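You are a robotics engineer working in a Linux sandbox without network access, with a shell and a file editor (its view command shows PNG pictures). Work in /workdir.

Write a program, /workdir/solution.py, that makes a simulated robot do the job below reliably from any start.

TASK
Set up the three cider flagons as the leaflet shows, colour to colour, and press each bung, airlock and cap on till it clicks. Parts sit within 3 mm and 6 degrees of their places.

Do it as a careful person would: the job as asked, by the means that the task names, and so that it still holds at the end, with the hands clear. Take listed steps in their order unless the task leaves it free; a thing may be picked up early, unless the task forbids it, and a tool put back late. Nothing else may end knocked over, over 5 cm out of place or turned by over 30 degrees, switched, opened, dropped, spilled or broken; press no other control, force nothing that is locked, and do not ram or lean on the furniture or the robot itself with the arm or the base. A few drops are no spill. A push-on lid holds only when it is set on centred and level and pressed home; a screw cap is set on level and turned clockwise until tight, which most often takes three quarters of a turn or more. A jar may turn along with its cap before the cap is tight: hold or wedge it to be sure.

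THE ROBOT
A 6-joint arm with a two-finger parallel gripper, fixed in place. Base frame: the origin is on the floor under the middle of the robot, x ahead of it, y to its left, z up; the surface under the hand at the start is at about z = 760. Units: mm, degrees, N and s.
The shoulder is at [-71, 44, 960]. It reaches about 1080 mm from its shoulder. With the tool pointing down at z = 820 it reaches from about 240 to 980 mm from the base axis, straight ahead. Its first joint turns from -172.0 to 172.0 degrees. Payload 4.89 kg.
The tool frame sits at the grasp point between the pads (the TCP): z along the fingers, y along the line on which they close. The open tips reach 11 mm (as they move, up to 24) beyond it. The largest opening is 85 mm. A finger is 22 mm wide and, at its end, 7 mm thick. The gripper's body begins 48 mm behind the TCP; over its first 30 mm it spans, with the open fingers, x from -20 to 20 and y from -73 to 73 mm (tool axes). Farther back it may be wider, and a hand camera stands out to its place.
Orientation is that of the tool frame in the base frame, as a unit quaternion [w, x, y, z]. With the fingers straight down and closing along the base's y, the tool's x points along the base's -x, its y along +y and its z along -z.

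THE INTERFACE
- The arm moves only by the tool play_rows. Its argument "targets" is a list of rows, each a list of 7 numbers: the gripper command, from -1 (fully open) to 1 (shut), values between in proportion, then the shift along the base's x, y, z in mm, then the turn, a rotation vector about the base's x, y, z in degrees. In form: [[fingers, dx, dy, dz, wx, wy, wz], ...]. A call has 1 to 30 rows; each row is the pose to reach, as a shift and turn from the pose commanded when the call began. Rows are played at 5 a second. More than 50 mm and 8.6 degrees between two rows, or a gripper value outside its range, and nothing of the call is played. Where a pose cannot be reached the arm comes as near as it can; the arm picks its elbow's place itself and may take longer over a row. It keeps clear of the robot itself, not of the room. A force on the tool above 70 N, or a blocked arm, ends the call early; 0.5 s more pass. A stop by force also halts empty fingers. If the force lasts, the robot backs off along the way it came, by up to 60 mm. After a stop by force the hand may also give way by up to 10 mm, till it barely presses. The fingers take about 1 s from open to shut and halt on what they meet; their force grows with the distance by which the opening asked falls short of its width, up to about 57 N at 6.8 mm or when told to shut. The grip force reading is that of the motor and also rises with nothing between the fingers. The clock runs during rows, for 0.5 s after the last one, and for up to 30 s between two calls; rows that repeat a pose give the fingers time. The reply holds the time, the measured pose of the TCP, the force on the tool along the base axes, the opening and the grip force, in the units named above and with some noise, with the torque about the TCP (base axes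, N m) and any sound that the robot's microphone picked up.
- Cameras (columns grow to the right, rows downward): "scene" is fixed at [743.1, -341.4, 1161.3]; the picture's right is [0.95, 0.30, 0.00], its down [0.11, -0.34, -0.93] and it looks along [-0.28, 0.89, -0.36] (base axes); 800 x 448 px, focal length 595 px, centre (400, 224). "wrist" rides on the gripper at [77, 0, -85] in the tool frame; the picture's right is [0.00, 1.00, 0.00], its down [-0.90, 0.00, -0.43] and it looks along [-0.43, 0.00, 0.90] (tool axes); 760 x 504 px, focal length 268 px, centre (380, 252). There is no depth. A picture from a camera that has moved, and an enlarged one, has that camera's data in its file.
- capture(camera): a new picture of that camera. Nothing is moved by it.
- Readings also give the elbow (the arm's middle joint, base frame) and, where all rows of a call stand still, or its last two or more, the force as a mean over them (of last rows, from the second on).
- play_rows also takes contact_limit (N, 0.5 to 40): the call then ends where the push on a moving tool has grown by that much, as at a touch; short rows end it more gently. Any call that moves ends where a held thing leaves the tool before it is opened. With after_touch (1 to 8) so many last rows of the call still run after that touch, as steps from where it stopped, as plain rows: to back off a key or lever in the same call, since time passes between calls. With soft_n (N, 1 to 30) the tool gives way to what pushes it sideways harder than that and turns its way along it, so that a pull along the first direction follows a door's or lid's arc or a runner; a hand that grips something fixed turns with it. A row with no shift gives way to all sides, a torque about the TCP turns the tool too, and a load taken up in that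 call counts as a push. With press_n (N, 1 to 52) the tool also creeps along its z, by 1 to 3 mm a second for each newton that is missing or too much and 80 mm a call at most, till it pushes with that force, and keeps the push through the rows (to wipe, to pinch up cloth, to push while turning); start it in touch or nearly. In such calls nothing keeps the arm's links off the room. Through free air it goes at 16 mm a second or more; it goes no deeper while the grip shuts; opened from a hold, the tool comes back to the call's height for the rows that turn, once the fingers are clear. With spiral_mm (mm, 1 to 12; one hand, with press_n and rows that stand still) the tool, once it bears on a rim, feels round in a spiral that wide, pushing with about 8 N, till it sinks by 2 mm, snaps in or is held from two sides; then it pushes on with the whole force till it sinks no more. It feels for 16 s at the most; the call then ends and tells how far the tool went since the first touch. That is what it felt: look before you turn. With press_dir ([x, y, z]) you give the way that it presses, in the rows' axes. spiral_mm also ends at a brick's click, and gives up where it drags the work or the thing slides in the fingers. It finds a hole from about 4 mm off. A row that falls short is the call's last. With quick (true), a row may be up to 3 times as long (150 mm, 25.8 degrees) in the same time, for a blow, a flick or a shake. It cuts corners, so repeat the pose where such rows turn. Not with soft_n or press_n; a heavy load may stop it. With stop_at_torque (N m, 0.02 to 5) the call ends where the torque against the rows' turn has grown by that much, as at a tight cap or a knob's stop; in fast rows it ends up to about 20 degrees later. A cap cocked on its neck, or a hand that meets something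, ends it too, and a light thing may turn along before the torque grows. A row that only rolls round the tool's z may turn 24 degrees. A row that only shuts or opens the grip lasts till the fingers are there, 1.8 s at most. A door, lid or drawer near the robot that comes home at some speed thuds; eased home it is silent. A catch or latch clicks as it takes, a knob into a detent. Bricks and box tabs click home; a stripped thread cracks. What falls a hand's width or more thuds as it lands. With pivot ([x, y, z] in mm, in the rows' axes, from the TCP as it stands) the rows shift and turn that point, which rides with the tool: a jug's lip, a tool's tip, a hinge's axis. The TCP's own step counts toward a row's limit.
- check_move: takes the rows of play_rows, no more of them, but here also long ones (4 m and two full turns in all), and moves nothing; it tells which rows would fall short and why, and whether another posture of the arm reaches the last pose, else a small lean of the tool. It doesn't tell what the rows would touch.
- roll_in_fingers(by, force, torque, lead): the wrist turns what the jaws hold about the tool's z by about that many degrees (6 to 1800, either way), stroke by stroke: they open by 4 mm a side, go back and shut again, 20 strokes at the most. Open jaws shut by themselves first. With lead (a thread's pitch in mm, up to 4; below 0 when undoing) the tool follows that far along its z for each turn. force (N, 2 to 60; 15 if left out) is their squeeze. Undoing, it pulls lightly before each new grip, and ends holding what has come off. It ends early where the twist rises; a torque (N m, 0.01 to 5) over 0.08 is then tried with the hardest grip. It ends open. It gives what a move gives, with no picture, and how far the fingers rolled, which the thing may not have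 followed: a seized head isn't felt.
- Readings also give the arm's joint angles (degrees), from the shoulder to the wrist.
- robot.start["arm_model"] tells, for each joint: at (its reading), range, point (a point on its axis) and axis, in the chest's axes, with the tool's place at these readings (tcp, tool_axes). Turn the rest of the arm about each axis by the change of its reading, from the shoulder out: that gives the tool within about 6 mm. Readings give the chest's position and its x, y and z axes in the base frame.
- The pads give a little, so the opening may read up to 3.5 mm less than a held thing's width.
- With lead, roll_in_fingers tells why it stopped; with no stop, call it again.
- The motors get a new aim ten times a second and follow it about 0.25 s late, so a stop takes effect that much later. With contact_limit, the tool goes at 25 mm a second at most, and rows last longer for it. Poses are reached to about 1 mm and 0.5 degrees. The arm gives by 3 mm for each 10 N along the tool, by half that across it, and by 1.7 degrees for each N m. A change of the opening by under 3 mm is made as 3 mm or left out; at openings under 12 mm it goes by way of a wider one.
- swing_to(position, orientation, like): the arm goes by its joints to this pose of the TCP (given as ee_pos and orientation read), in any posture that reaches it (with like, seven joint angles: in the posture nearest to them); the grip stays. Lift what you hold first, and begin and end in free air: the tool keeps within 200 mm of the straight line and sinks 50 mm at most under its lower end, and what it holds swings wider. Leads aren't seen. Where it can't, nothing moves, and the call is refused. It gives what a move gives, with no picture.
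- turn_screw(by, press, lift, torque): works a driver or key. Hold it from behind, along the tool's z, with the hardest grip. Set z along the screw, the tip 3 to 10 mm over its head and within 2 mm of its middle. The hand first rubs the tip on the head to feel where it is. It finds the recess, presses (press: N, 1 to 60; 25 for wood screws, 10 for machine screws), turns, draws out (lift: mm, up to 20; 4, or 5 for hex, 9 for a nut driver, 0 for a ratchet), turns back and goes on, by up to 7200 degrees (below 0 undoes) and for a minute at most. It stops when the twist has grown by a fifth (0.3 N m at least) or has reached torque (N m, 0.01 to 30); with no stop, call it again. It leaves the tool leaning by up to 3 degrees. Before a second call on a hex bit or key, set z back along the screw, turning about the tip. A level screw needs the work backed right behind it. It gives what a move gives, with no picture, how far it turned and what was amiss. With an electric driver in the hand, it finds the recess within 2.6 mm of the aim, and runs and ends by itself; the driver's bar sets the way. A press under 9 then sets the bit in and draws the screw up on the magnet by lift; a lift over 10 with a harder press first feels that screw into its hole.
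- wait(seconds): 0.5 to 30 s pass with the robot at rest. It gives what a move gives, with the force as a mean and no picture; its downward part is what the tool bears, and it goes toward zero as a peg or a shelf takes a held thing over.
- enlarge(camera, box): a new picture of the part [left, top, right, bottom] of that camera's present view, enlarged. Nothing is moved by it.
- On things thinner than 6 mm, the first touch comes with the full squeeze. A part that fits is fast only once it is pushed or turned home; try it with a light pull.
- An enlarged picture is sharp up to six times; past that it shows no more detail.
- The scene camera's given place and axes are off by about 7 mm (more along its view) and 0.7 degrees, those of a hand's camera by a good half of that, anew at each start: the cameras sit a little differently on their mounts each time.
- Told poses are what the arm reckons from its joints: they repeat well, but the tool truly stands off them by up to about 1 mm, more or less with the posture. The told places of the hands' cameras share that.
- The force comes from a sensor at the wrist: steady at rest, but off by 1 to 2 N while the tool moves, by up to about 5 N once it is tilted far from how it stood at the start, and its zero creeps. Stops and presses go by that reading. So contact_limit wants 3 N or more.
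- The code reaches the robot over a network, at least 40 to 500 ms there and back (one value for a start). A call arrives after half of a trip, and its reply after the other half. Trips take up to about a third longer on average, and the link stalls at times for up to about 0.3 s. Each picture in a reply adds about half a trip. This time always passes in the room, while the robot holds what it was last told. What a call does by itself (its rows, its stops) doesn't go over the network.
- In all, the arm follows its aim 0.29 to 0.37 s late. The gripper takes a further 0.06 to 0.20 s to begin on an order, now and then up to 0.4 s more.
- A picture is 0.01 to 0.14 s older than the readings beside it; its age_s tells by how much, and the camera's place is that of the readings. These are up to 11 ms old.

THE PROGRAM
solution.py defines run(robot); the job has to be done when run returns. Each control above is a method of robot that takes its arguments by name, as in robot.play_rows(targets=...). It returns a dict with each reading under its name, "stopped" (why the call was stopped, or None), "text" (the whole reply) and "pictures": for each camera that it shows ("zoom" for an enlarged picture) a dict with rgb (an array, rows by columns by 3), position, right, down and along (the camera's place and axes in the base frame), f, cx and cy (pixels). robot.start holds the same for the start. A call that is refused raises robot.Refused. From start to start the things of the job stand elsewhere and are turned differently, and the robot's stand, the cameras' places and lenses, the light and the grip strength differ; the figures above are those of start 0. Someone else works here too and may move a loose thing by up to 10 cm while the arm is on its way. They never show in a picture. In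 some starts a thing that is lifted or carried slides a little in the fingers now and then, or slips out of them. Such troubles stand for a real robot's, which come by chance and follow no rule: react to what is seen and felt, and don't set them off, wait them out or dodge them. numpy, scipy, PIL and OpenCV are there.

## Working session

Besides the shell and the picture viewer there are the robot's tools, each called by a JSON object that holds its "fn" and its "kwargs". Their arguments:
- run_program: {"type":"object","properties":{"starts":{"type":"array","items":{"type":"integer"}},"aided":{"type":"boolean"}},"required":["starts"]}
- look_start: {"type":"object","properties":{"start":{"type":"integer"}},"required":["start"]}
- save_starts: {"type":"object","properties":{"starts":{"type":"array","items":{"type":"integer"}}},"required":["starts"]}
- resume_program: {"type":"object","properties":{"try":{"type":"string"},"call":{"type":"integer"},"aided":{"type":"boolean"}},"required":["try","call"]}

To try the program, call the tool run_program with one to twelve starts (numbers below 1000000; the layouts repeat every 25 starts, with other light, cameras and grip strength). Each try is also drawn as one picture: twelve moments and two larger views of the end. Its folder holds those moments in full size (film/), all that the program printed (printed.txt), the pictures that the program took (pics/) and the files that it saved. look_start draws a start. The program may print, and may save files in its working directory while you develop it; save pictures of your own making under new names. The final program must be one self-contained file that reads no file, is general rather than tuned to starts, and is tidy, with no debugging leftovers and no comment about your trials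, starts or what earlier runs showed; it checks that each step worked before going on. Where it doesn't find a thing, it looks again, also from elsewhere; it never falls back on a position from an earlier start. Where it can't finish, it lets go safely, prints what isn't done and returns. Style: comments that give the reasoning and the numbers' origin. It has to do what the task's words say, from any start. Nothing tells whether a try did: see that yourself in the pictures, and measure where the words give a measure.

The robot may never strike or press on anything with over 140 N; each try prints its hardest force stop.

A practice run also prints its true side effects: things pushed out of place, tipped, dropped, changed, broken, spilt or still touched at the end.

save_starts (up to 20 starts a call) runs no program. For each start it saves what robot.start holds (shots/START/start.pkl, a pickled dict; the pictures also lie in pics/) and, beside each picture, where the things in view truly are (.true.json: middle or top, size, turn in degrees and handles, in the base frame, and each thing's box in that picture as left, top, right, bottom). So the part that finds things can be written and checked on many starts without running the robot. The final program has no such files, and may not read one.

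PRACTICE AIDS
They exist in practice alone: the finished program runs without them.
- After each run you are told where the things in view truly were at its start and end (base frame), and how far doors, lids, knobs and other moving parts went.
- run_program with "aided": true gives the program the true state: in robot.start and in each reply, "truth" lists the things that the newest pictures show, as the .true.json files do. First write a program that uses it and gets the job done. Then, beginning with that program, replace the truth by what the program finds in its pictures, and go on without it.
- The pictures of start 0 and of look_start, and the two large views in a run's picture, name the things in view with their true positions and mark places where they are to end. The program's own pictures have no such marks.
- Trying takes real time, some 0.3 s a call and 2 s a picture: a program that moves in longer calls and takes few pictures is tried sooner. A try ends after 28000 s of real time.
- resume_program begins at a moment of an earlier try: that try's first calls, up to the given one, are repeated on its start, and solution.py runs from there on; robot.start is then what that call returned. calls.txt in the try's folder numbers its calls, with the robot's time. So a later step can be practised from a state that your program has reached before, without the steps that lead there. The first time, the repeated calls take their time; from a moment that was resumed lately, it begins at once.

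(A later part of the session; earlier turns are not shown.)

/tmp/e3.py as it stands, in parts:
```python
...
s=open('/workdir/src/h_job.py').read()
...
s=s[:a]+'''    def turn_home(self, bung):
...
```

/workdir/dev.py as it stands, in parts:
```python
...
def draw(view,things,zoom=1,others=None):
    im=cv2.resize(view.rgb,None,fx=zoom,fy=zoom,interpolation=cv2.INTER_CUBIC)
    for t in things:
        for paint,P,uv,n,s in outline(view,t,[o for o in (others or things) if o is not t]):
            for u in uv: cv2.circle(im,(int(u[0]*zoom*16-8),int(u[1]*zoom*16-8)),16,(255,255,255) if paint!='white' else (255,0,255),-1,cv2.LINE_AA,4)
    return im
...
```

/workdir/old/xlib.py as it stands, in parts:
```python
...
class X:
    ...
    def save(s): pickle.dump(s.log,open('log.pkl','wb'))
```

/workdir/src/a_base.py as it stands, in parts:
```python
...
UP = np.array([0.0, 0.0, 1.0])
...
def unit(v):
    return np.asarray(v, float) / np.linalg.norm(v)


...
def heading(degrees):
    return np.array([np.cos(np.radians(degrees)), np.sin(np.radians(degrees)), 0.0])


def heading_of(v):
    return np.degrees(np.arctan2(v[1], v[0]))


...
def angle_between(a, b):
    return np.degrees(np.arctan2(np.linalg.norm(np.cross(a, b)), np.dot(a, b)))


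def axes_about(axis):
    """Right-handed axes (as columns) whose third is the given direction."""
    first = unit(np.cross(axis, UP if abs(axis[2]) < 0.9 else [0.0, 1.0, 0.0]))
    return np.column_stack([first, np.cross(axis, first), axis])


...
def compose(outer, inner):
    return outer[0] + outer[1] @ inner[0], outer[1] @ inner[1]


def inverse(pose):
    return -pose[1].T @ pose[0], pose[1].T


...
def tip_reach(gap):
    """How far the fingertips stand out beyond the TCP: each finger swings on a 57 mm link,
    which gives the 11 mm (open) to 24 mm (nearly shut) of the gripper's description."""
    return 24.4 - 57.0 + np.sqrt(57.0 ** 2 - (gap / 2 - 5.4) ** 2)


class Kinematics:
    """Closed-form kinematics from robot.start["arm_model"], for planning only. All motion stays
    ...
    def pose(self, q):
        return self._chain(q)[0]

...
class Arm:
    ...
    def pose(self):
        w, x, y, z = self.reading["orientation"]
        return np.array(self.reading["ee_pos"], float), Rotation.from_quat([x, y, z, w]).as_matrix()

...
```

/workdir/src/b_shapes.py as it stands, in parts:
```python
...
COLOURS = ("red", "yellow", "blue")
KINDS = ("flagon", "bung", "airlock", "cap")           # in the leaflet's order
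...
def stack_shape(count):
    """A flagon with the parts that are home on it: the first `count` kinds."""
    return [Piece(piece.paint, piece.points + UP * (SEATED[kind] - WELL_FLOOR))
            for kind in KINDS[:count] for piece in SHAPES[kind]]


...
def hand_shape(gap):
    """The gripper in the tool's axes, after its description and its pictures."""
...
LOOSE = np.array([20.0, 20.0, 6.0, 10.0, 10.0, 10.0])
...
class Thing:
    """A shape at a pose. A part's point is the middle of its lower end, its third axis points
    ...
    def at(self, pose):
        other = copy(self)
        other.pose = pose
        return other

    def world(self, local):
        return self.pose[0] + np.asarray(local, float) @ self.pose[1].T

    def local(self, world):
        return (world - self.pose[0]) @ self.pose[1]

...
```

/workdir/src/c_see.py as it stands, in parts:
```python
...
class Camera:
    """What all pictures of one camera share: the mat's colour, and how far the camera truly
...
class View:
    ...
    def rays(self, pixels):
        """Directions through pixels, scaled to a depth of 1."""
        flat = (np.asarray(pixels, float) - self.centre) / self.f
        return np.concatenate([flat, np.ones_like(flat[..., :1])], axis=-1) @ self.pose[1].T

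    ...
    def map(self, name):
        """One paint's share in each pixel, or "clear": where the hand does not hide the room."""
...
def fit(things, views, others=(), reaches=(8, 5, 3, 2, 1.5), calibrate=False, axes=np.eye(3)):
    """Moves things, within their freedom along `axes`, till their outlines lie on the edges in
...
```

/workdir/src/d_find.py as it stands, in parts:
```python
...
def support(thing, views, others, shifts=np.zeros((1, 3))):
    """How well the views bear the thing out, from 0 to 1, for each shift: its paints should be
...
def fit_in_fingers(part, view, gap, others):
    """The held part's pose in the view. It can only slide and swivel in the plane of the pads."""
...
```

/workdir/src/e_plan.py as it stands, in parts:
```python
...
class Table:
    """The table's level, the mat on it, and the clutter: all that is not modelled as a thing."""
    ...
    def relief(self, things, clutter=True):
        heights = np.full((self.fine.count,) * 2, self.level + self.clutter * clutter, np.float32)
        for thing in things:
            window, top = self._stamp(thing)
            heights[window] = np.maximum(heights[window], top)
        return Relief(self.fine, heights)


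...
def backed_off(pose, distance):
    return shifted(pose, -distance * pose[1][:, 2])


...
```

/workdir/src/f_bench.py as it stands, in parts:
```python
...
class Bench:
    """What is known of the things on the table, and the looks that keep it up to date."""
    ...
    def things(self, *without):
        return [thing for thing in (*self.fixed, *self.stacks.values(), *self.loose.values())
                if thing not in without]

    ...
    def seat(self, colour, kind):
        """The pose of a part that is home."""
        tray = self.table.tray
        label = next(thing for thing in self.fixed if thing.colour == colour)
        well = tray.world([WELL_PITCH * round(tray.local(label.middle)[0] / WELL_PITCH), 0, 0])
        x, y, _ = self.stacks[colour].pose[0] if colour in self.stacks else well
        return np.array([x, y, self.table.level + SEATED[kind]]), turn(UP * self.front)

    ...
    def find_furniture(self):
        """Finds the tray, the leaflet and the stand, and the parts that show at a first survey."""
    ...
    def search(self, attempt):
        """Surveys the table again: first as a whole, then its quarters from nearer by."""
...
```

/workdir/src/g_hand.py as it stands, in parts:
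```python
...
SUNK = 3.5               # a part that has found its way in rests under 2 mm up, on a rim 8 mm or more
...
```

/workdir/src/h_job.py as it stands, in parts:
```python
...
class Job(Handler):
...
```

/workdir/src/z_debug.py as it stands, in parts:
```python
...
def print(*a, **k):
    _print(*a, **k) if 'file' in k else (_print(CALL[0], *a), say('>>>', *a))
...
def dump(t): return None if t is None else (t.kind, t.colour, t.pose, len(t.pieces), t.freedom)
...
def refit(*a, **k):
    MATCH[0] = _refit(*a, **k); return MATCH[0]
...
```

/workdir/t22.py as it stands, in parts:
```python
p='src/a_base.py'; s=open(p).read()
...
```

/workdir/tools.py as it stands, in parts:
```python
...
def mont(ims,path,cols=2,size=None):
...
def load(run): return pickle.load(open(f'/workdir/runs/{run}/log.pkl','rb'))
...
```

```bash
cd /workdir && cat > zs.py <<'E'
"""zs.py RUN FROM TO [out] : montage of the enlarged pictures between two call numbers"""
import sys,glob,cv2,numpy as np
from PIL import Image
from tools import mont
run,a,b=sys.argv[1],int(sys.argv[2]),int(sys.argv[3])
fs=sorted([(int(f.split('/')[-1].split('_')[0]),f) for f in glob.glob(f'runs/{run}/pics/*_zoom.png')])
ims=[]
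for n,f in fs:
    if a<=n<=b:
        im=cv2.resize(np.array(Image.open(f).convert('RGB')),(300,200),interpolation=cv2.INTER_AREA)
        im=np.uint8(255*(im/255)**0.7)
        cv2.putText(im,str(n),(4,18),0,.6,(255,255,255),2); ims.append(im)
mont(ims,sys.argv[4] if len(sys.argv)>4 else 'v/a.png',5)
E
python zs.py 045_start301 460 607; cat runs/045_start301/pics/465_zoom.json; sed -n '440,450p' runs/045_start301/calls.txt
```

```text
{"position": [497.4, 276.8, 1026.3], "right": [-0.5869, 0.7858, 0.1952], "down": [0.3747, 0.0498, 0.9258], "along": [0.7178, 0.6165, -0.3236], "f": 635.5, "cx": 396.6, "cy": 563.1, "age_s": 0.055}440 895.1 s enlarge
441 900.1 s play_rows
442 901.4 s play_rows
443 901.5 s capture
444 901.5 s enlarge
445 905.3 s play_rows
446 905.4 s capture
447 905.5 s enlarge
448 910.8 s play_rows
449 910.9 s capture
450 911.0 s enlarge
```

View /workdir/v/a.png

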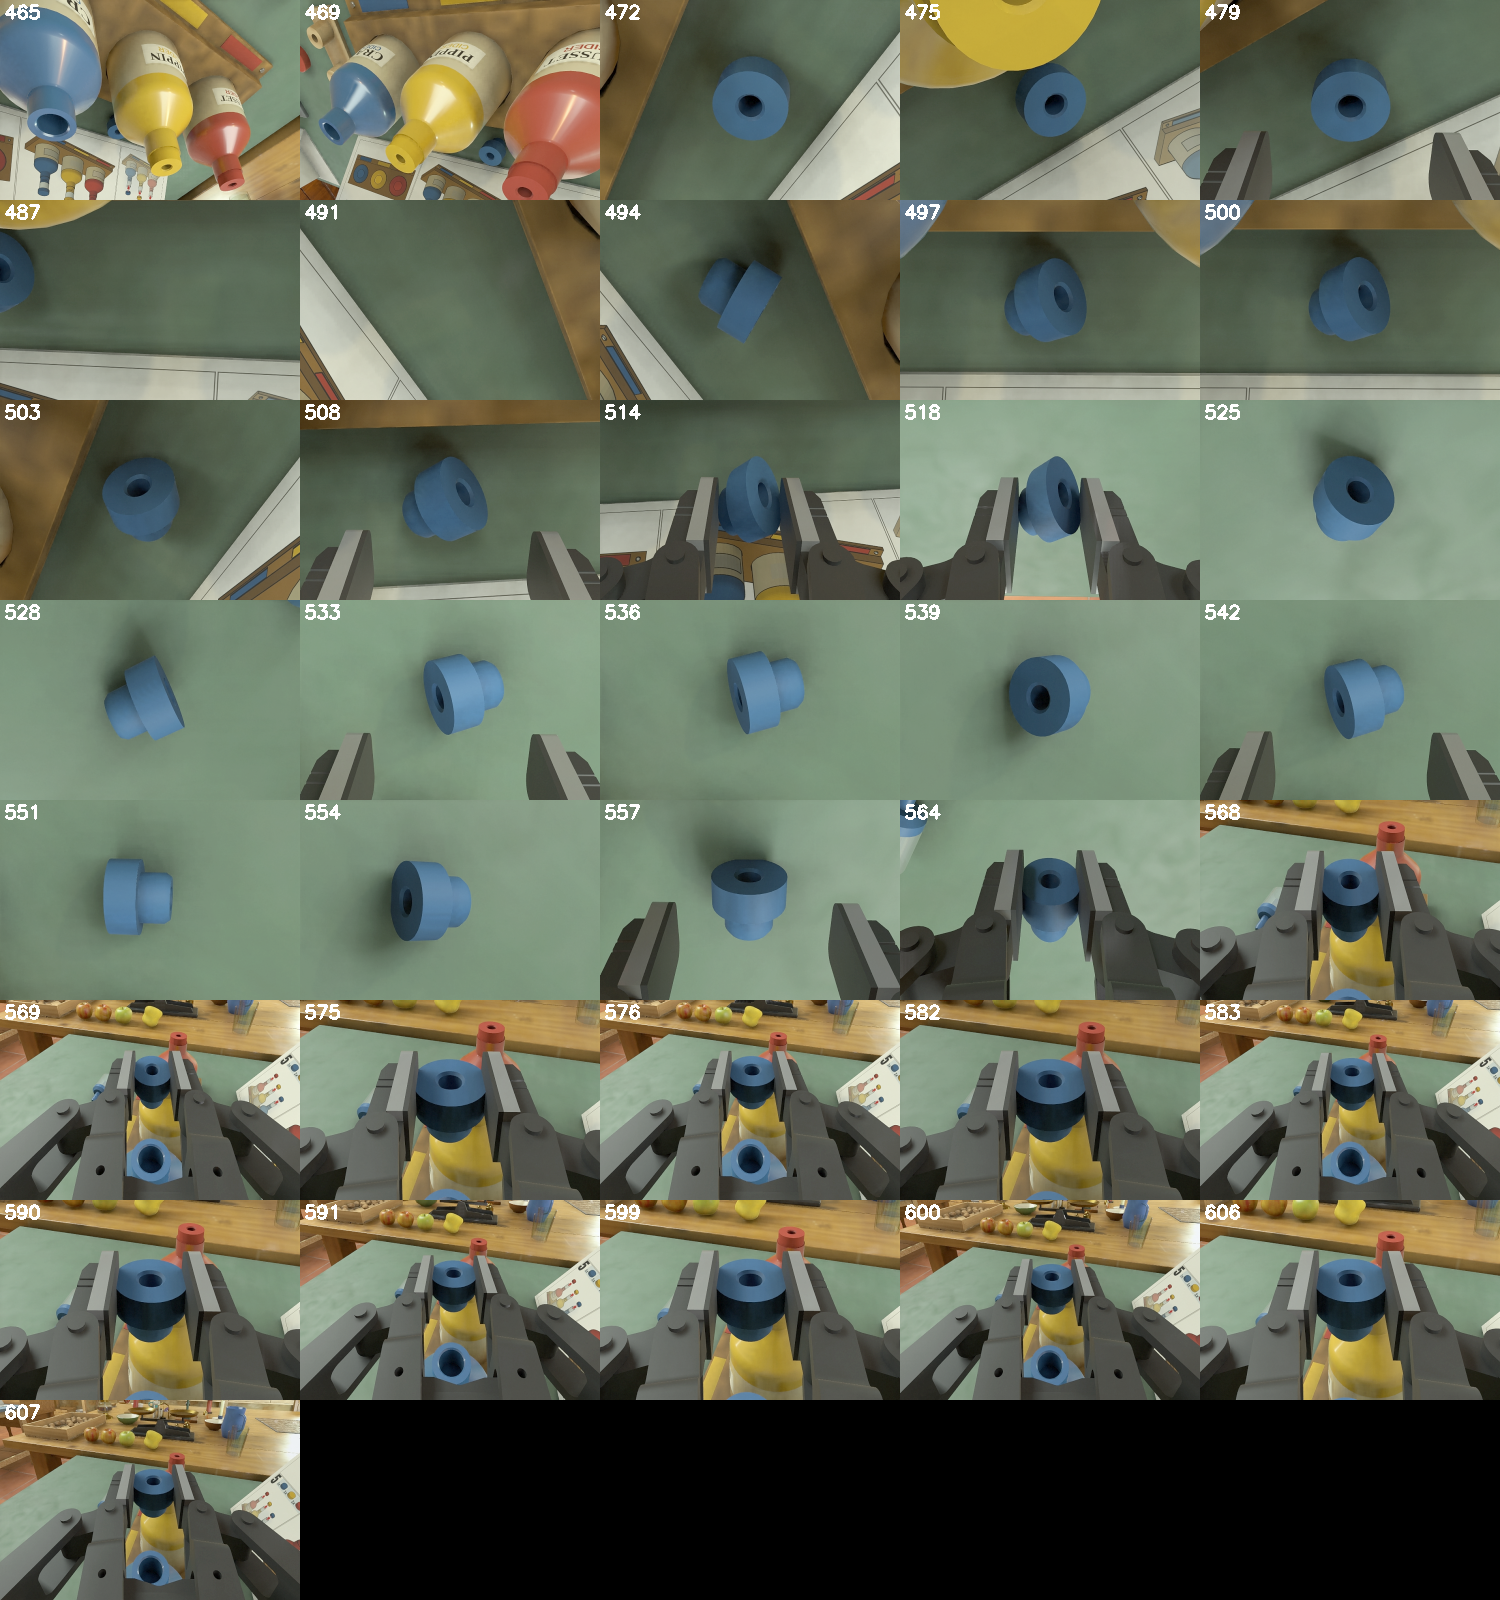

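{"fn": "save_starts", "kwargs": {"starts": [301,309,323,322]}}

```text
shots/301: start.pkl, pics/000_scene.true.json, pics/000_wrist.true.json
shots/309: start.pkl, pics/000_scene.true.json, pics/000_wrist.true.json
shots/323: start.pkl, pics/000_scene.true.json, pics/000_wrist.true.json
shots/322: start.pkl, pics/000_scene.true.json, pics/000_wrist.true.json
```

```bash
cd /workdir && cat > off.py <<'E'
"""Offline views of an unaided try: T=Try('045_start301'); T.view(n,gap); T.fixed, T.table"""
from dev import *
import json,os
class Try:
    def __init__(s,run):
        s.run=run; st=s.start=pickle.load(open(f'shots/{run.split("start")[1]}/start.pkl','rb'))
        s.cam=Camera(); s.kin=Kinematics(st); w,x,y,z=st['orientation']
        s.eye=compose(inverse((np.array(st['ee_pos']),Rotation.from_quat([x,y,z,w]).as_matrix())),View(st['pictures']['wrist'],s.cam).told)
        s.files={int(f.split('/')[-1].split('_')[0]):f for f in glob.glob(f'runs/{run}/pics/*.png') if '/000_' not in f}
        s.ns=sorted(s.files); c=f'v/{run}.pkl'
        if not os.path.exists(c):
            class R: start=st
            b=Bench(R); b.camera=s.cam; it=iter(s.ns); b.move=lambda *a,**k:None
            b.ring=lambda m,sides,*a:[s.view(next(it)) for _ in sides]
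            b.find_furniture()
            pickle.dump((s.cam.mount,s.cam.mat,[(t.kind,t.colour,t.pose) for t in b.things()],b.table.on_mat,b.table.clutter,b.table.fine.corner,b.table.coarse.corner),open(c,'wb'))
        s.cam.mount,s.cam.mat,ts,on,cl,c1,c2=pickle.load(open(c,'rb')); ts=[Thing(*t) for t in ts]
        s.fixed=[t for t in ts if t.kind not in KINDS]; s.loose={t.key:t for t in ts if t.kind in KINDS}
        s.table=Table(s.fixed[0]); s.table.on_mat,s.table.clutter,s.table.fine.corner,s.table.coarse.corner=on,cl,c1,c2
    def view(s,n,gap=85):
        f=s.files[n]; p=json.load(open(f[:-3]+'json')); p['rgb']=np.array(Image.open(f).convert('RGB'))
        v=View(p,s.cam); v.hand=Thing('hand',None,compose(v.told,inverse(s.eye)),hand_shape(gap)); return v
    def job(s):
        class R: start=s.start
        j=Job(R); j.camera,j.table,j.fixed,j.loose=s.cam,s.table,s.fixed,dict(s.loose); return j
    def stacks(s,counts):
        j=s.job(); return [Thing('flagon',c,j.seat(c,'flagon'),stack_shape(n)) for c,n in zip(COLOURS,counts) if n]
E
cat > t25.py <<'E'
from off import *
T=Try(sys.argv[1]); print(T.cam.mount,T.table.level)
for t in T.fixed+list(T.loose.values()): print(t,t.middle,T.table.tray.local(t.middle),'%.0f'%angle_between(t.axis,UP))
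E
(python t25.py 045_start301 > v/o1.txt 2>&1 & python t25.py 045_start309 > v/o2.txt 2>&1 & python t25.py 045_start323 > v/o3.txt 2>&1; wait); cat v/o1.txt v/o2.txt; nproc
```

```text
[-3.34  1.26  6.71  0.34 -0.37 -0.39] 740.5660423598802
tray [647.06 434.42 750.57] [ -0. -11.  10.] 0
red label [587.64 542.81 746.67] [-108.3   -70.57    6.1 ] 0
yellow label [588.36 434.46 746.67] [  0.05 -69.7    6.1 ] 0
blue label [589.28 326.31 746.67] [108.19 -68.62   6.1 ] 0
leaflet [889.32 382.05 873.07] [ 52.02 231.33 132.5 ] 0
stand [667.83 213.25 755.57] [221.14  10.09  15.  ] 0
red flagon [612.86 685.35 808.07] [-250.88  -45.56   67.5 ] 0
yellow flagon [816.38 669.73 808.07] [-235.55  157.98   67.5 ] 0
blue flagon [432.37 660.83 808.07] [-226.11 -226.01   67.5 ] 0
red bung [731.66 549.95 753.57] [-115.65   73.44   13.  ] 0
red airlock [534.37 414.4  756.81] [  20.18 -123.66   16.24] 92
red cap [651.62 111.66 747.07] [322.75  -5.97   6.5 ] 0
yellow bung [411.76 472.81 753.57] [ -38.06 -246.35   13.  ] 0
yellow airlock [662.67 315.31 762.61] [119.09   4.78  22.05] 90
yellow cap [446.13 268.5  747.07] [ 166.21 -211.69    6.5 ] 0
blue bung [755.75 453.42 753.57] [-19.16  97.67  13.  ] 0
blue airlock [673.06 252.83 756.28] [181.55  15.26  15.71] 91
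blue cap [468.   383.42 747.07] [  51.25 -189.99    6.5 ] 0
[ 2.69 -0.86 -1.09 -0.07 -0.28 -0.2 ] 740.7460288944465
tray [681.29 518.24 750.75] [ -0. -11.  10.] 0
red label [562.92 553.02 746.85] [-108.2   -70.27    6.1 ] 0
yellow label [639.81 476.89 746.85] [ -0.   -69.57   6.1 ] 0
blue label [716.86 400.98 746.85] [108.16 -68.6    6.1 ] 0
leaflet [894.18 663.09 873.25] [ 47.73 242.03 132.5 ] 0
stand [852.27 376.91 755.75] [220.8   10.29  15.  ] 0
red flagon [510.11 701.78 808.25] [-250.83   -2.64   67.5 ] 0
yellow flagon [620.39 810.22 808.25] [-249.77  152.02   67.5 ] 0
blue flagon [383.23 561.49 808.25] [-241.06 -191.54   67.5 ] 0
red bung [804.77 541.62 753.75] [70.63 92.95 13.  ] 0
red airlock [736.4  588.04 760.86] [-10.52  77.31  20.12] 97
red cap [520.95 351.39 747.25] [   4.95 -242.35    6.5 ] 0
yellow bung [634.77 381.34 753.75] [  64.11 -140.61   13.  ] 0
yellow airlock [785.45 465.96 764.31] [110.57  25.85  23.56] 93
yellow cap [632.97 293.59 747.25] [ 124.98 -203.83    6.5 ] 0
blue bung [569.64 442.07 753.75] [ -24.89 -143.85   13.  ] 0
blue airlock [772.94 254.98 756.74] [ 251.15 -131.97   16.  ] 90
blue cap [487.55 437.12 747.25] [ -79.34 -205.48    6.5 ] 0
2
```

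```bash
cd /workdir && cat > t26.py <<'E'
from off import *
T=Try('045_start301'); st=T.stacks((2,2,1)); ground=T.table.relief(T.fixed,clutter=False)
b=T.loose['blue','bung']; others=T.fixed+st
def desc(t): return 'mid %s tilt %.0f head %.0f'%(t.middle,angle_between(t.axis,UP),heading_of(t.axis))
def hand(v): p,R=v.hand.pose; return 'hand %s lean %.0f y_z %.2f'%(p,angle_between(R[:,2],-UP),R[2,1])
vs=[T.view(472,49),T.view(475,49)]
b.freedom=LOOSE; print(refit(b,vs,others,8),desc(b))
v=T.view(479,49); print(hand(v), 'bung in tool at grasp', compose(inverse(backed_off(v.hand.pose,-40)),b.pose)[0], 'head mid', (b.world(UP*19.5)-backed_off(v.hand.pose,-40)[0])@v.hand.pose[1], tip_reach(31))
def best(vs,others,at):
    out=[]
    for tilt in (0,30,60,90,120,150,180):
      for a in range(0,360,45) if 0<tilt<180 else [0]:
        ax=np.cos(np.radians(tilt))*UP+np.sin(np.radians(tilt))*heading(a)
        t=Thing('bung','blue',(at-16*ax,axes_about(ax))); t.freedom=LOOSE*[1,1,1,2,2,2]
        m=fit([t],vs,others,(8,6,4,3,2,1.5,1.5))[0]; out.append((m,support(t,vs,others)[0],t))
    return sorted(out,key=lambda o:-o[0])
def aim(vs):
    A=0;B=0
    for v in vs:
        m=v.map('blue')>.5; uv=np.argwhere(m)[:,::-1]; uv=uv[np.linalg.norm(uv-v.size/2,axis=1)<200].mean(0)
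        d=unit(v.rays(uv)); P=np.eye(3)-np.outer(d,d); A=A+P; B=B+P@v.pose[0]
    return np.linalg.solve(A,B)
ims=[]
for ns in ((494,497),(500,503),(525,528),(536,539),(551,554)):
    vs=[T.view(n,49) for n in ns]; at=aim(vs); o=best(vs,others,at)
    print(ns); last=None
    for m,s,t in o[:14]:
        if last is None or angle_between(t.axis,last.axis)>8: print('   m %.2f s %.2f'%(m,s),desc(t)); last=t
    ims+=[draw(v,[o[0][2]]) for v in vs]
    if ns[0]==551: pickle.dump(o[0][2].pose,open('v/b.pkl','wb'))
for n in (508,533,542,557,564,568,575): print(n,hand(T.view(n)))
mont(ims,'v/a.png',4,.4)
E
time python t26.py
```

```text
0.9607843137254902 mid [755.41 453.86 753.67] tilt 2 head -34
hand [754.83 453.56 819.38] lean 0 y_z 0.00 bung in tool at grasp [ 0.32  0.46 38.7 ] head mid [-0.33  0.45 19.21] 23.498039181418804
(494, 497)
   m 0.97 s 0.88 mid [749.78 380.89 753.41] tilt 66 head 126
   m 0.66 s 0.66 mid [749.23 380.88 753.95] tilt 139 head 79
   m 0.61 s 0.64 mid [750.32 380.92 751.79] tilt 130 head 91
   m 0.61 s 0.71 mid [749.07 380.88 754.54] tilt 140 head 76
   m 0.58 s 0.65 mid [750.29 380.91 751.83] tilt 130 head 91
   m 0.57 s 0.69 mid [749.29 380.92 754.43] tilt 139 head 72
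   m 0.57 s 0.67 mid [750.35 380.92 751.69] tilt 130 head 91
   m 0.55 s 0.61 mid [750.53 384.18 743.33] tilt 9 head 110
   m 0.52 s 0.62 mid [749.58 385.56 743.88] tilt 16 head -58
(500, 503)
   m 0.97 s 0.88 mid [749.55 380.76 753.66] tilt 66 head 126
   m 0.68 s 0.78 mid [747.96 384.69 748.95] tilt 15 head -175
   m 0.67 s 0.76 mid [745.32 385.76 761.37] tilt 167 head -28
   m 0.66 s 0.78 mid [746.53 385.36 749.16] tilt 10 head -31
   m 0.66 s 0.83 mid [746.82 384.89 748.56] tilt 15 head -71
   m 0.63 s 0.76 mid [744.95 385.61 761.35] tilt 165 head -22
   m 0.63 s 0.84 mid [744.42 385.79 759.25] tilt 138 head -36
(525, 528)
   m 0.97 s 0.89 mid [407.55 469.86 753.69] tilt 66 head -55
   m 0.87 s 0.84 mid [406.84 469.81 751.81] tilt 79 head -61
   m 0.71 s 0.89 mid [407.75 469.92 753.72] tilt 64 head -56
   m 0.61 s 0.69 mid [407.81 469.31 754.27] tilt 154 head -127
   m 0.57 s 0.64 mid [406.14 469.64 750.94] tilt 139 head -89
   m 0.56 s 0.65 mid [404.44 464.97 743.49] tilt 26 head 43
(536, 539)
   m 0.97 s 0.88 mid [407.16 470.   753.51] tilt 66 head -55
   m 0.71 s 0.82 mid [407.62 470.98 750.72] tilt 90 head -42
   m 0.61 s 0.69 mid [407.69 469.38 754.1 ] tilt 159 head 32
   m 0.59 s 0.65 mid [409.13 472.89 746.25] tilt 32 head -93
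   m 0.58 s 0.62 mid [411.5  472.47 746.35] tilt 47 head -141
   m 0.58 s 0.66 mid [407.47 471.74 749.77] tilt 142 head -17
   m 0.58 s 0.67 mid [411.56 472.46 746.16] tilt 46 head -141
(551, 554)
   m 0.97 s 0.88 mid [414.13 460.08 755.22] tilt 90 head -60
   m 0.76 s 0.83 mid [413.43 459.09 757.67] tilt 74 head -70
   m 0.62 s 0.70 mid [414.15 460.23 755.49] tilt 147 head -44
   m 0.61 s 0.68 mid [414.34 459.3  757.33] tilt 138 head -51
   m 0.59 s 0.72 mid [414.18 460.18 755.53] tilt 148 head -44
   m 0.55 s 0.72 mid [414.49 459.37 757.3 ] tilt 164 head -20
   m 0.53 s 0.70 mid [418.61 460.64 749.16] tilt 33 head -156
   m 0.53 s 0.70 mid [418.33 459.65 751.24] tilt 44 head -161
508 hand [753.08 378.89 813.56] lean 8 y_z 0.09
533 hand [412.77 465.22 819.58] lean 0 y_z -0.00
542 hand [410.57 463.66 819.3 ] lean 0 y_z -0.00
557 hand [420.1  448.5  810.61] lean 0 y_z 0.01
564 hand [419.98 448.27 846.4 ] lean 0 y_z 0.01
568 hand [661.93 313.1  974.01] lean 90 y_z -0.00
575 hand [661.88 313.61 974.11] lean 90 y_z -0.00
real	0m10.062s
user	0m11.158s
sys	0m0.088s
```

```bash
cd /workdir && cat > t27.py <<'E'
from off import *
T=Try('045_start301'); st=T.stacks((2,2,1)); others=T.fixed+st
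def desc(t): return 'mid %s tilt %.0f head %.0f'%(t.middle,angle_between(t.axis,UP),heading_of(t.axis))
b=Thing('bung','blue',pickle.load(open('v/b.pkl','rb')))
tool=backed_off(T.view(557).hand.pose,-40); held=b.at(compose(inverse(tool),b.pose)); print('held',held.pose[0],held.axis)
ims=[]
s=st[2]; s.freedom=np.array([2.,2,0,0,0,0]); print('well',s.pose[0])
import dev
_r=dev.refit
def rf(*a,**k):
    m=_r(*a,**k); MS.append(round(m,2)); return m
dev.refit=rf
for n in (564,568,575,582,590,599,606):
    v=T.view(n,24); MS=[]
    part=held.at(compose(v.hand.pose,held.pose)); held.pose=compose(inverse(v.hand.pose),fit_in_fingers(part,v,24,others))
    p=held.at(compose(v.hand.pose,held.pose)); print(n,'held',held.pose[0],held.axis,MS,'low end',p.pose[0],desc(p)); ims.append(draw(v,[p],1,others))
    if n>564:
        v=T.view(n+1,24); s.freedom=np.array([1.,1,0,0,0,0]); m=fit([s],[v],[p]+others[:-1],(2,1.5)); print('   stack',s.pose[0],m); 
        if n<580: ims.append(draw(v,[s],1,[p]+others))
mont(ims[:6],'v/a.png',2,1)
E
python t27.py; awk '$1>=520 && $1<=560' runs/045_start301/calls.txt | tr '\n' ';'
```

```text
held [-26.08  -0.85  15.32] [ 1.   -0.01  0.  ]
well [657.9  326.4  746.57]
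564 held [-25.33  -0.21  15.23] [ 1.   -0.01 -0.  ] [np.float64(0.87), np.float64(0.89), np.float64(0.9), np.float64(0.87), np.float64(0.89)] low end [407.46 470.28 831.14] mid [414.01 459.04 831.19] tilt 90 head -60
568 held [-25.31  -0.02  15.18] [ 1.   -0.01  0.  ] [np.float64(0.9), np.float64(0.9), np.float64(0.9), np.float64(0.9), np.float64(0.9)] low end [657.91 327.74 948.71] mid [657.86 327.79 961.71] tilt 0 head 139
   stack [658.13 327.24 746.57] [0.78]
575 held [-23.79  -0.11  15.08] [ 0.98 -0.01 -0.22] [np.float64(0.61), np.float64(0.77), np.float64(0.82), np.float64(0.61), np.float64(0.73)] low end [657.81 328.14 950.33] mid [658.49 325.4  963.03] tilt 13 head -76
   stack [658.03 327.61 746.57] [0.76]
582 held [-23.9   -0.18  15.18] [ 0.98 -0.01 -0.22] [np.float64(0.77), np.float64(0.82), np.float64(0.77), np.float64(0.74), np.float64(0.71)] low end [656.82 330.62 949.3 ] mid [657.52 327.85 961.99] tilt 13 head -76
   stack [657.81 327.6  746.57] [0.75]
590 held [-24.05  -0.27  15.22] [ 0.98 -0.01 -0.22] [np.float64(0.79), np.float64(0.82), np.float64(0.79), np.float64(0.68), np.float64(0.73)] low end [657.65 329.91 948.49] mid [658.29 326.98 961.15] tilt 13 head -78
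   stack [658.28 327.4  746.57] [0.75]
599 held [-24.05  -0.32  15.28] [ 0.98 -0.01 -0.22] [np.float64(0.78), np.float64(0.82), np.float64(0.77), np.float64(0.69), np.float64(0.73)] low end [657.03 329.22 949.51] mid [657.8  326.04 962.1 ] tilt 15 head -76
   stack [657.59 327.33 746.57] [0.71]
606 held [-23.78  -0.32  15.13] [ 0.98 -0.01 -0.22] [np.float64(0.74), np.float64(0.81), np.float64(0.64), np.float64(0.82), np.float64(0.79)] low end [657.12 330.98 949.86] mid [657.89 327.51 962.38] tilt 16 head -77
   stack [657.53 327.57 746.57] [0.64]
520 1057.8 s play_rows;521 1059.6 s play_rows;522 1061.3 s play_rows;523 1063.5 s play_rows;524 1066.1 s play_rows;525 1066.2 s enlarge;526 1066.8 s enlarge;527 1069.2 s play_rows;528 1071.0 s play_rows;529 1072.7 s play_rows;530 1074.8 s play_rows;531 1077.5 s play_rows;532 1077.5 s enlarge;533 1078.1 s enlarge;534 1080.5 s play_rows;535 1081.6 s play_rows;536 1083.4 s play_rows;537 1085.1 s play_rows;538 1087.2 s play_rows;539 1089.9 s play_rows;540 1089.9 s enlarge;541 1090.5 s enlarge;542 1092.9 s play_rows;543 1094.0 s play_rows;544 1095.7 s play_rows;545 1097.5 s play_rows;546 1099.6 s play_rows;547 1102.2 s play_rows;548 1102.3 s enlarge;549 1102.8 s enlarge;550 1105.3 s play_rows;551 1107.0 s play_rows;552 1108.8 s play_rows;553 1110.9 s play_rows;554 1113.5 s play_rows;555 1113.6 s enlarge;556 1114.1 s enlarge;557 1116.5 s play_rows;558 1117.7 s play_rows;559 1119.5 s play_rows;560 1121.2 s play_rows;
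```

View /workdir/v/a.png

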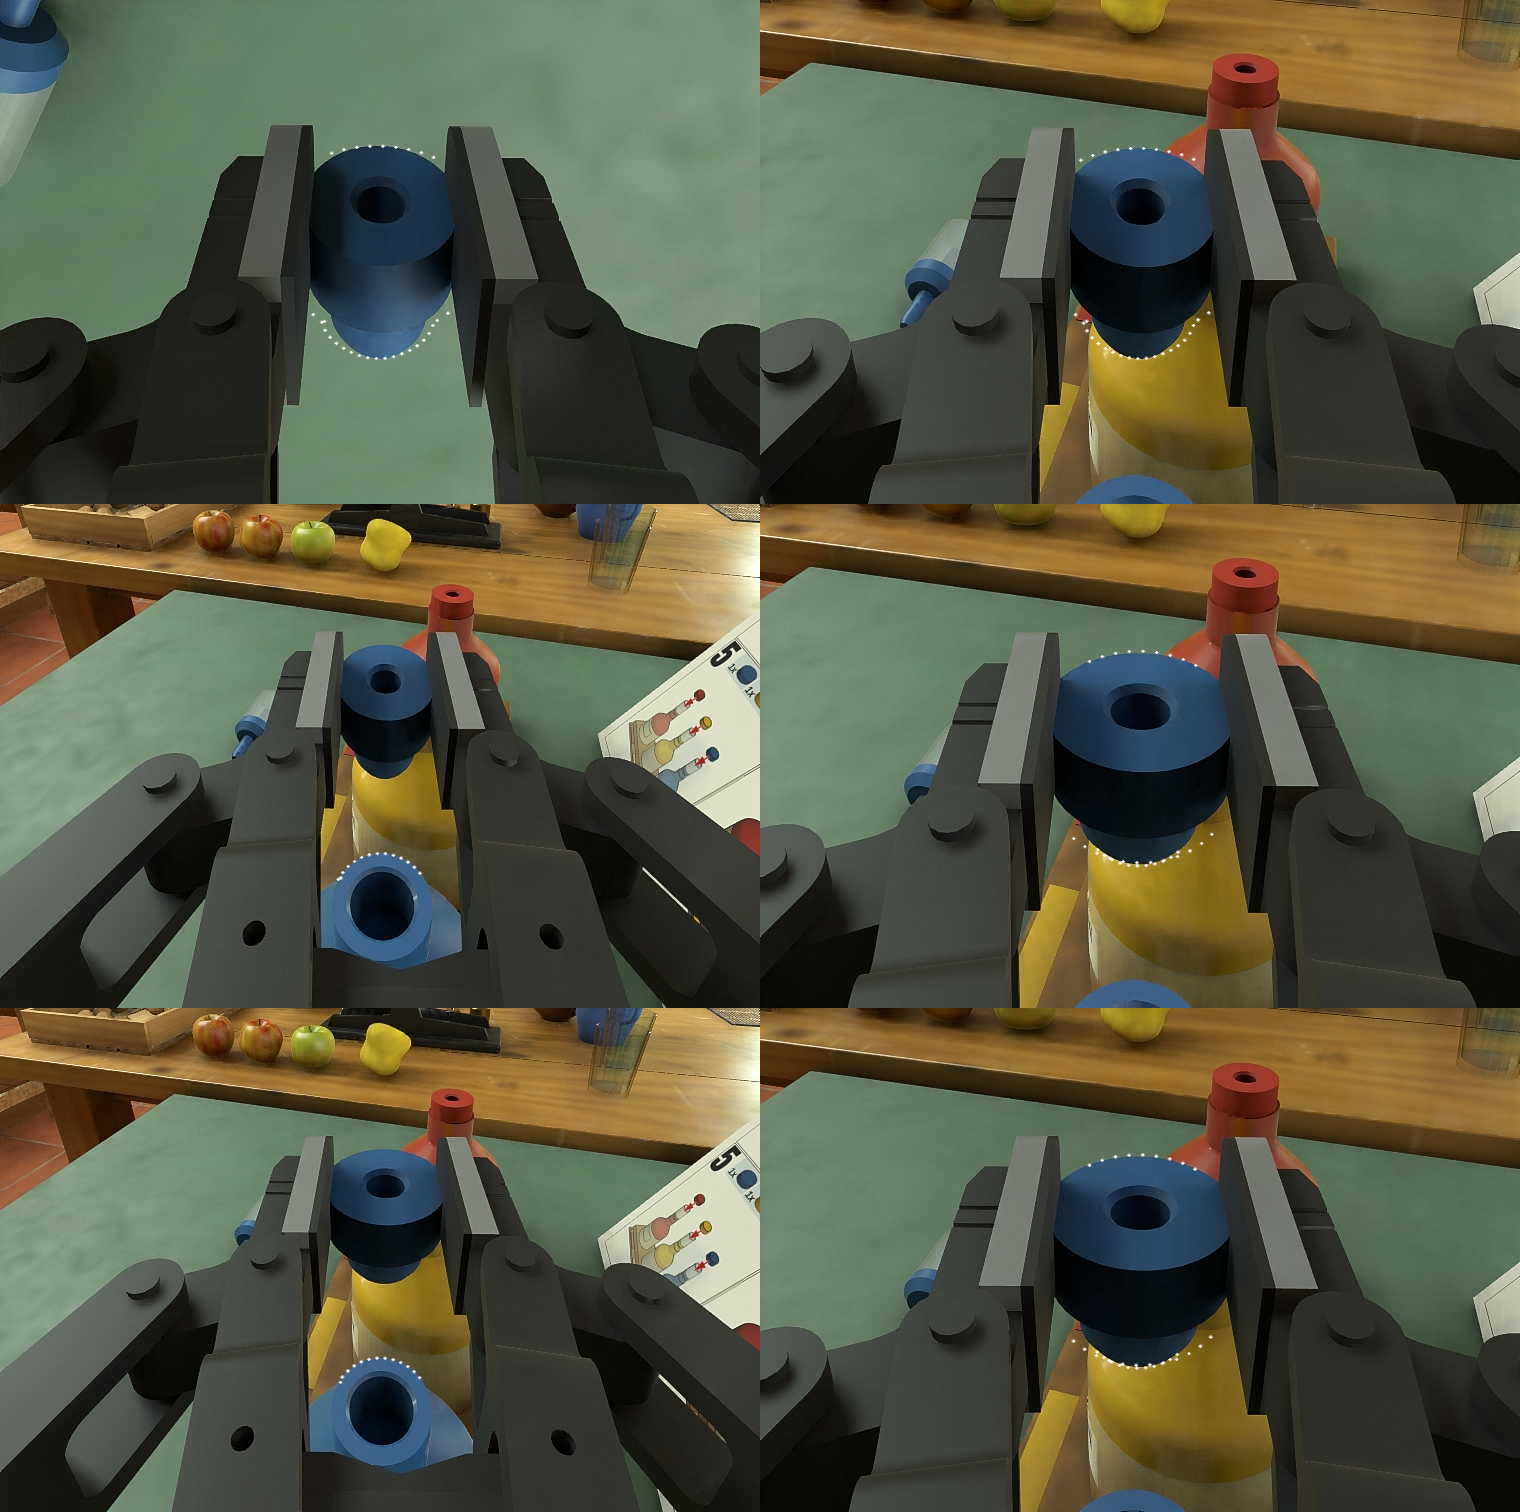

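```bash
cd /workdir
python zs.py 045_start309 70 215
```

```text
(no output)
```

View /workdir/v/a.png

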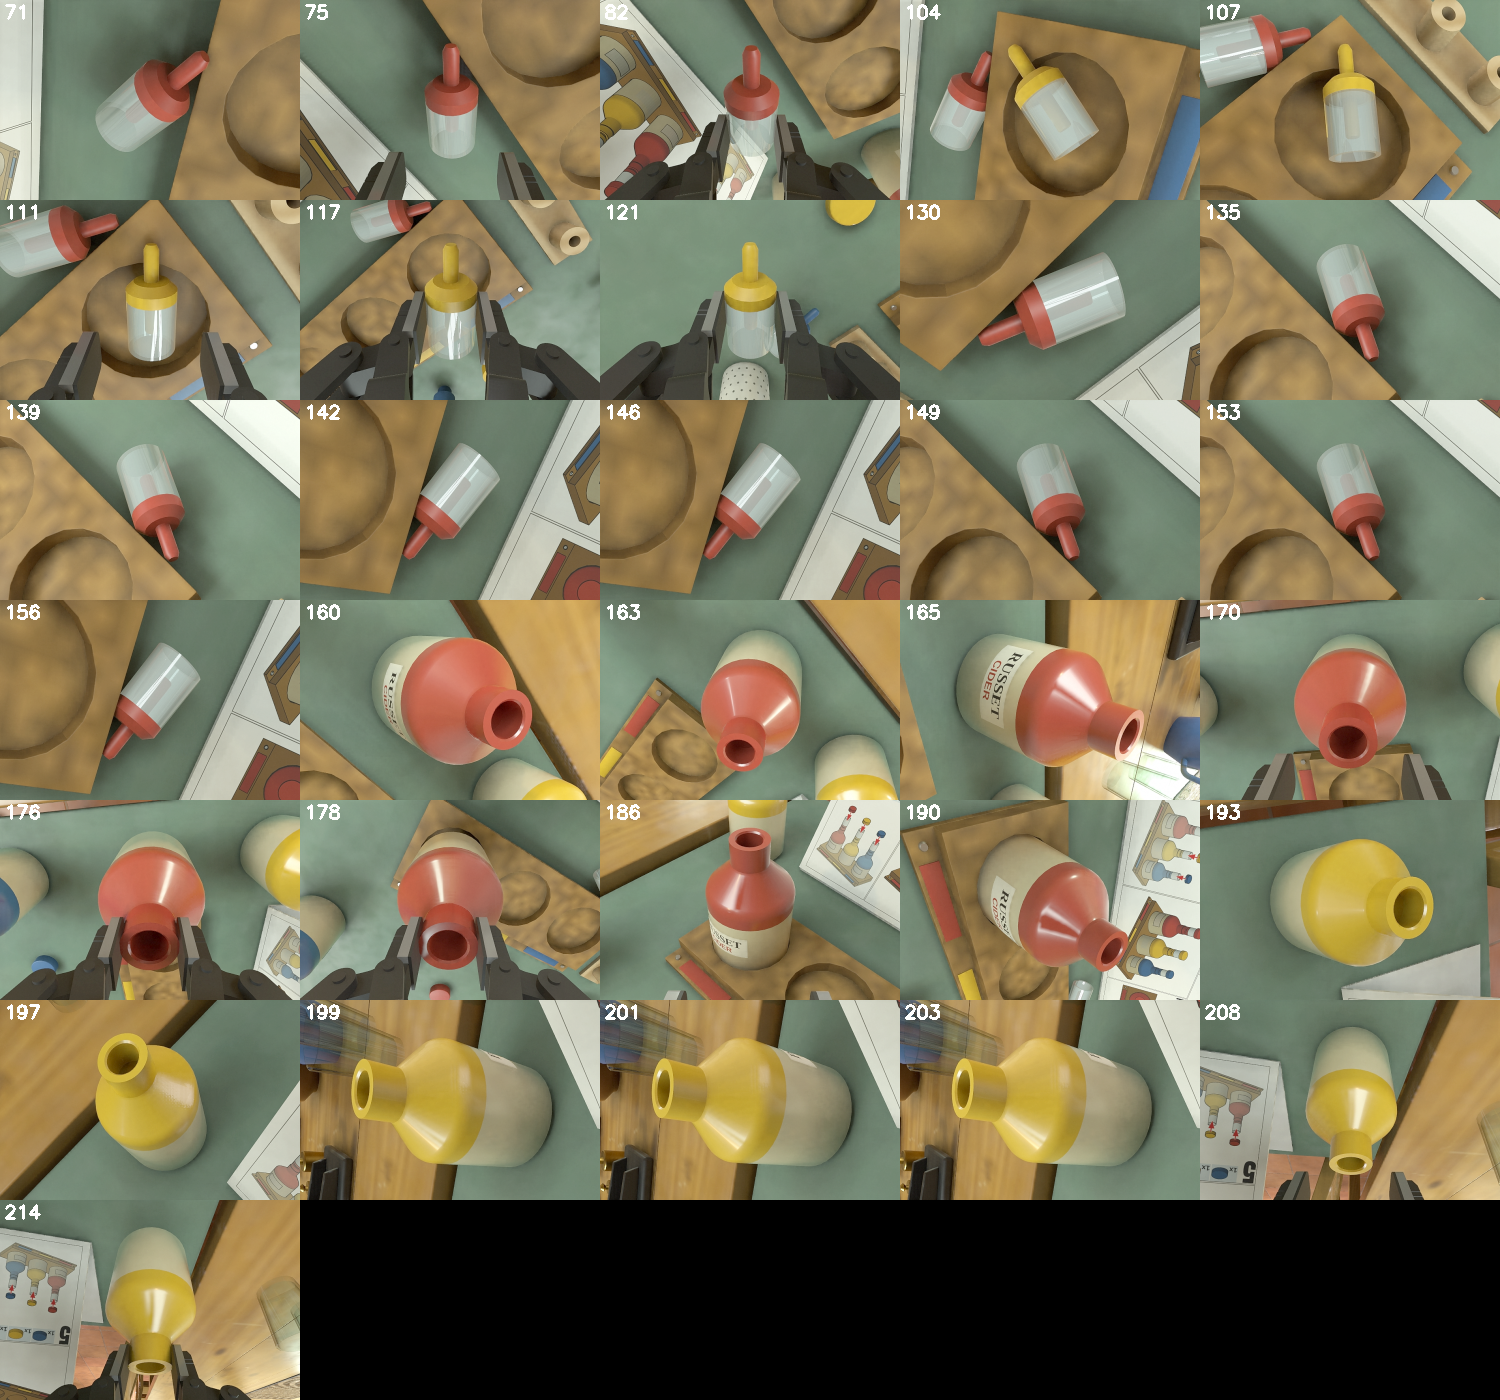

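```bash
cd /workdir && python - <<'E'
import re,glob
from collections import Counter
C=Counter();n=0
for f in sorted(glob.glob('runs/0[2-3]*/say.txt')):
    L=open(f).read().splitlines(); n+=1; last=None
    for i,l in enumerate(L):
        m=re.search(r'inspect (\w+ \w+) at',l)
        if m: last=m[1]
        if '>>>' in l and ('left the tool' in l or 'slipped' in l):
            nxt=[x for x in L[i:] if 'inspect '+last in x][:1]
            C[last.split()[1]]+=1
            print(f[5:-8],last,'|',re.sub(r'.* at ','',nxt[0])[:75] if nxt else '-')
print(n,C)
E
python zs.py 045_start323 400 720; python - <<'E'
from PIL import Image
im=Image.open('/workdir/v/a.png'); print(im.size); im.resize((im.width*3//4,im.height*3//4)).save('/workdir/v/a.png')
E
```

```text
027_start4 yellow airlock | [ -46.4 -173.5   16. ] err [-0.8 -0.9  0.6] tilt 91/91 m0.96 free
027_start6 blue flagon | [-200.6 -226.5   67.5] err [-0.9  0.5  1. ] tilt 0/0 label -0 m0.93 
028_start4 red cap | [ -45.3 -103.4    6.5] err [-1.3  0.6  1.1] tilt 0/0 m0.96 
030_start19 yellow cap | -
031_start12 blue airlock | [ 283.1 -299.    15.5] err [-0.4  0.5  0.1] tilt 91/91 m0.96 free
031_start19 yellow airlock | [317.   74.5  15.8] err [-0.1  1.3  0.5] tilt 92/91 m0.94 free
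031_start19 yellow cap | [ 191.4 -192.3    6.5] err [0.3 0.8 1.1] tilt 0/0 m0.96 
034_start22 blue airlock | [107.   -0.9 166.9] err [-0.   0.3  0.2] tilt 2/0 m0.67 free
034_start24 red airlock | [ 321.9 -118.9   16.5] err [-0.7  0.1  1. ] tilt 90/90 m0.93 free
034_start24 blue airlock | [109.9  -0.9 167. ] err [-0.1 -0.5  0.5] tilt 2/0 m0.68 free
034_start8 red airlock | [-106.8   -0.3  166.7] err [ 0.  -0.7  0.2] tilt 1/0 m0.71 free
48 Counter({'airlock': 7, 'cap': 3, 'flagon': 1})
(1500, 2200)
```

View /workdir/v/a.png

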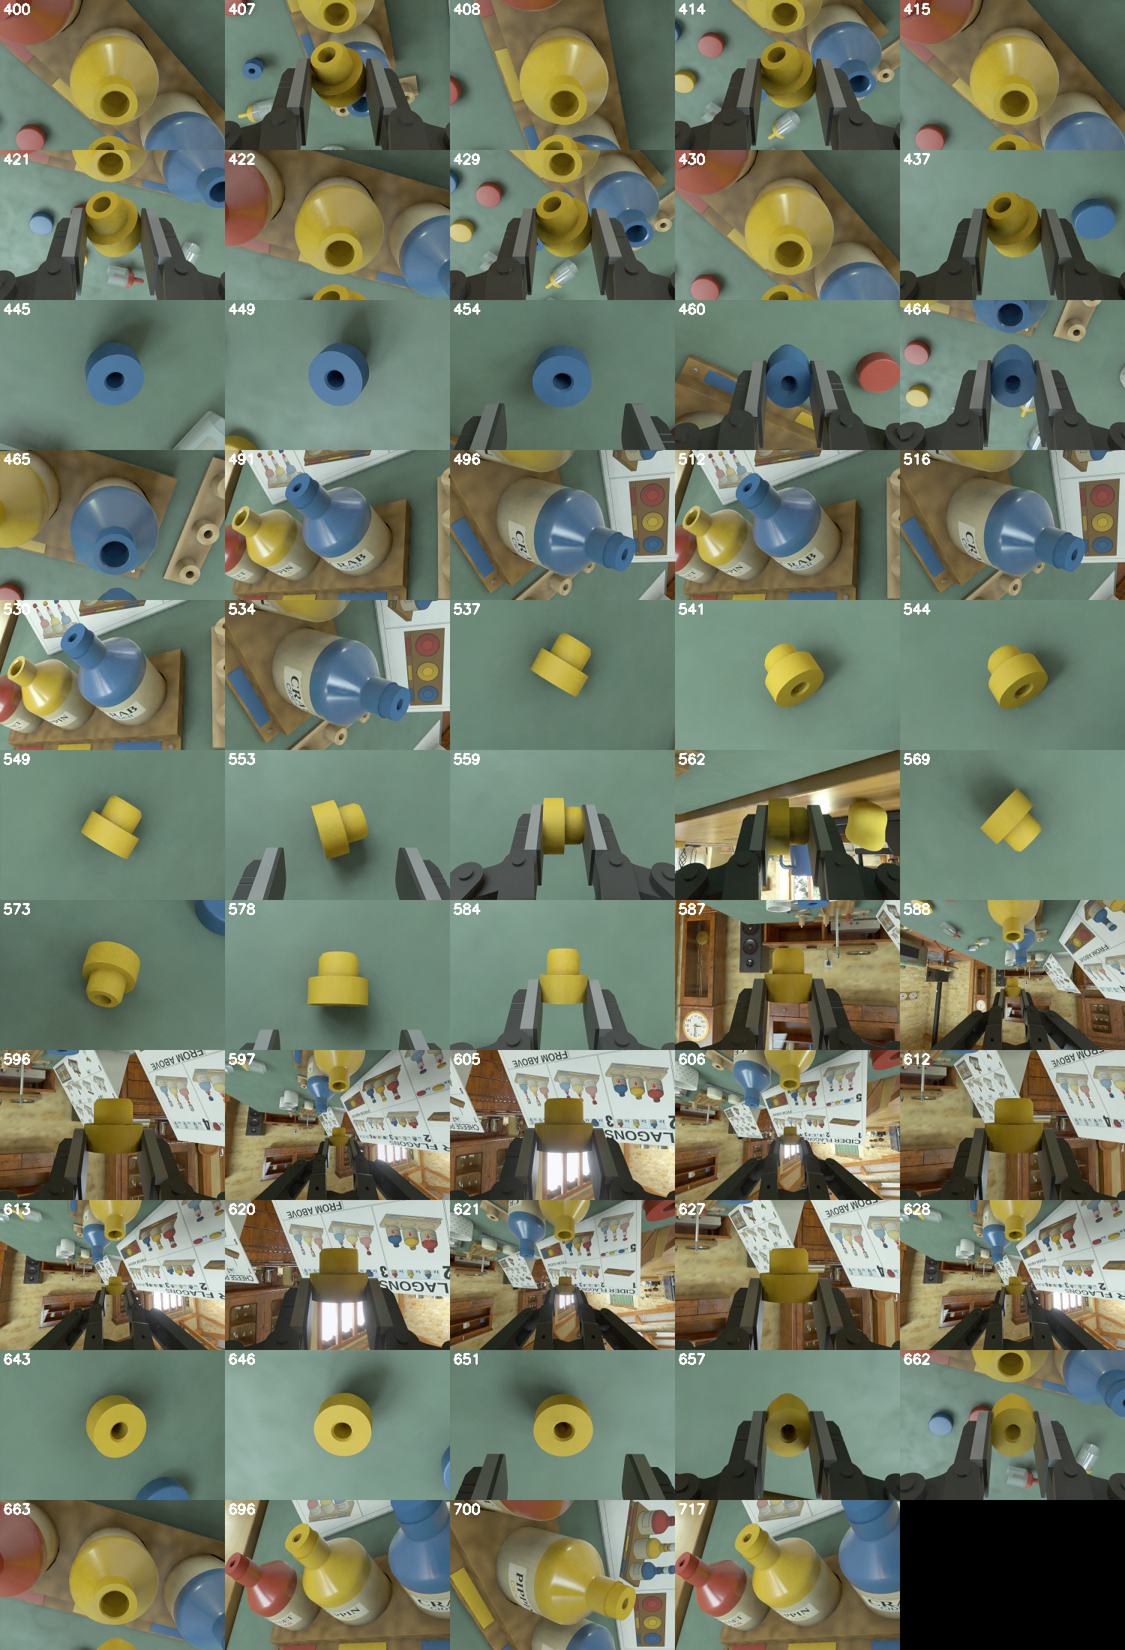

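```bash
cd /workdir && python zs.py 045_start323 330 400; python - <<'E'
from PIL import Image
im=Image.open('/workdir/v/a.png'); print(im.size); im.resize((im.width*9//10,im.height*9//10)).save('/workdir/v/a.png')
E
```

```text
(1500, 600)
```

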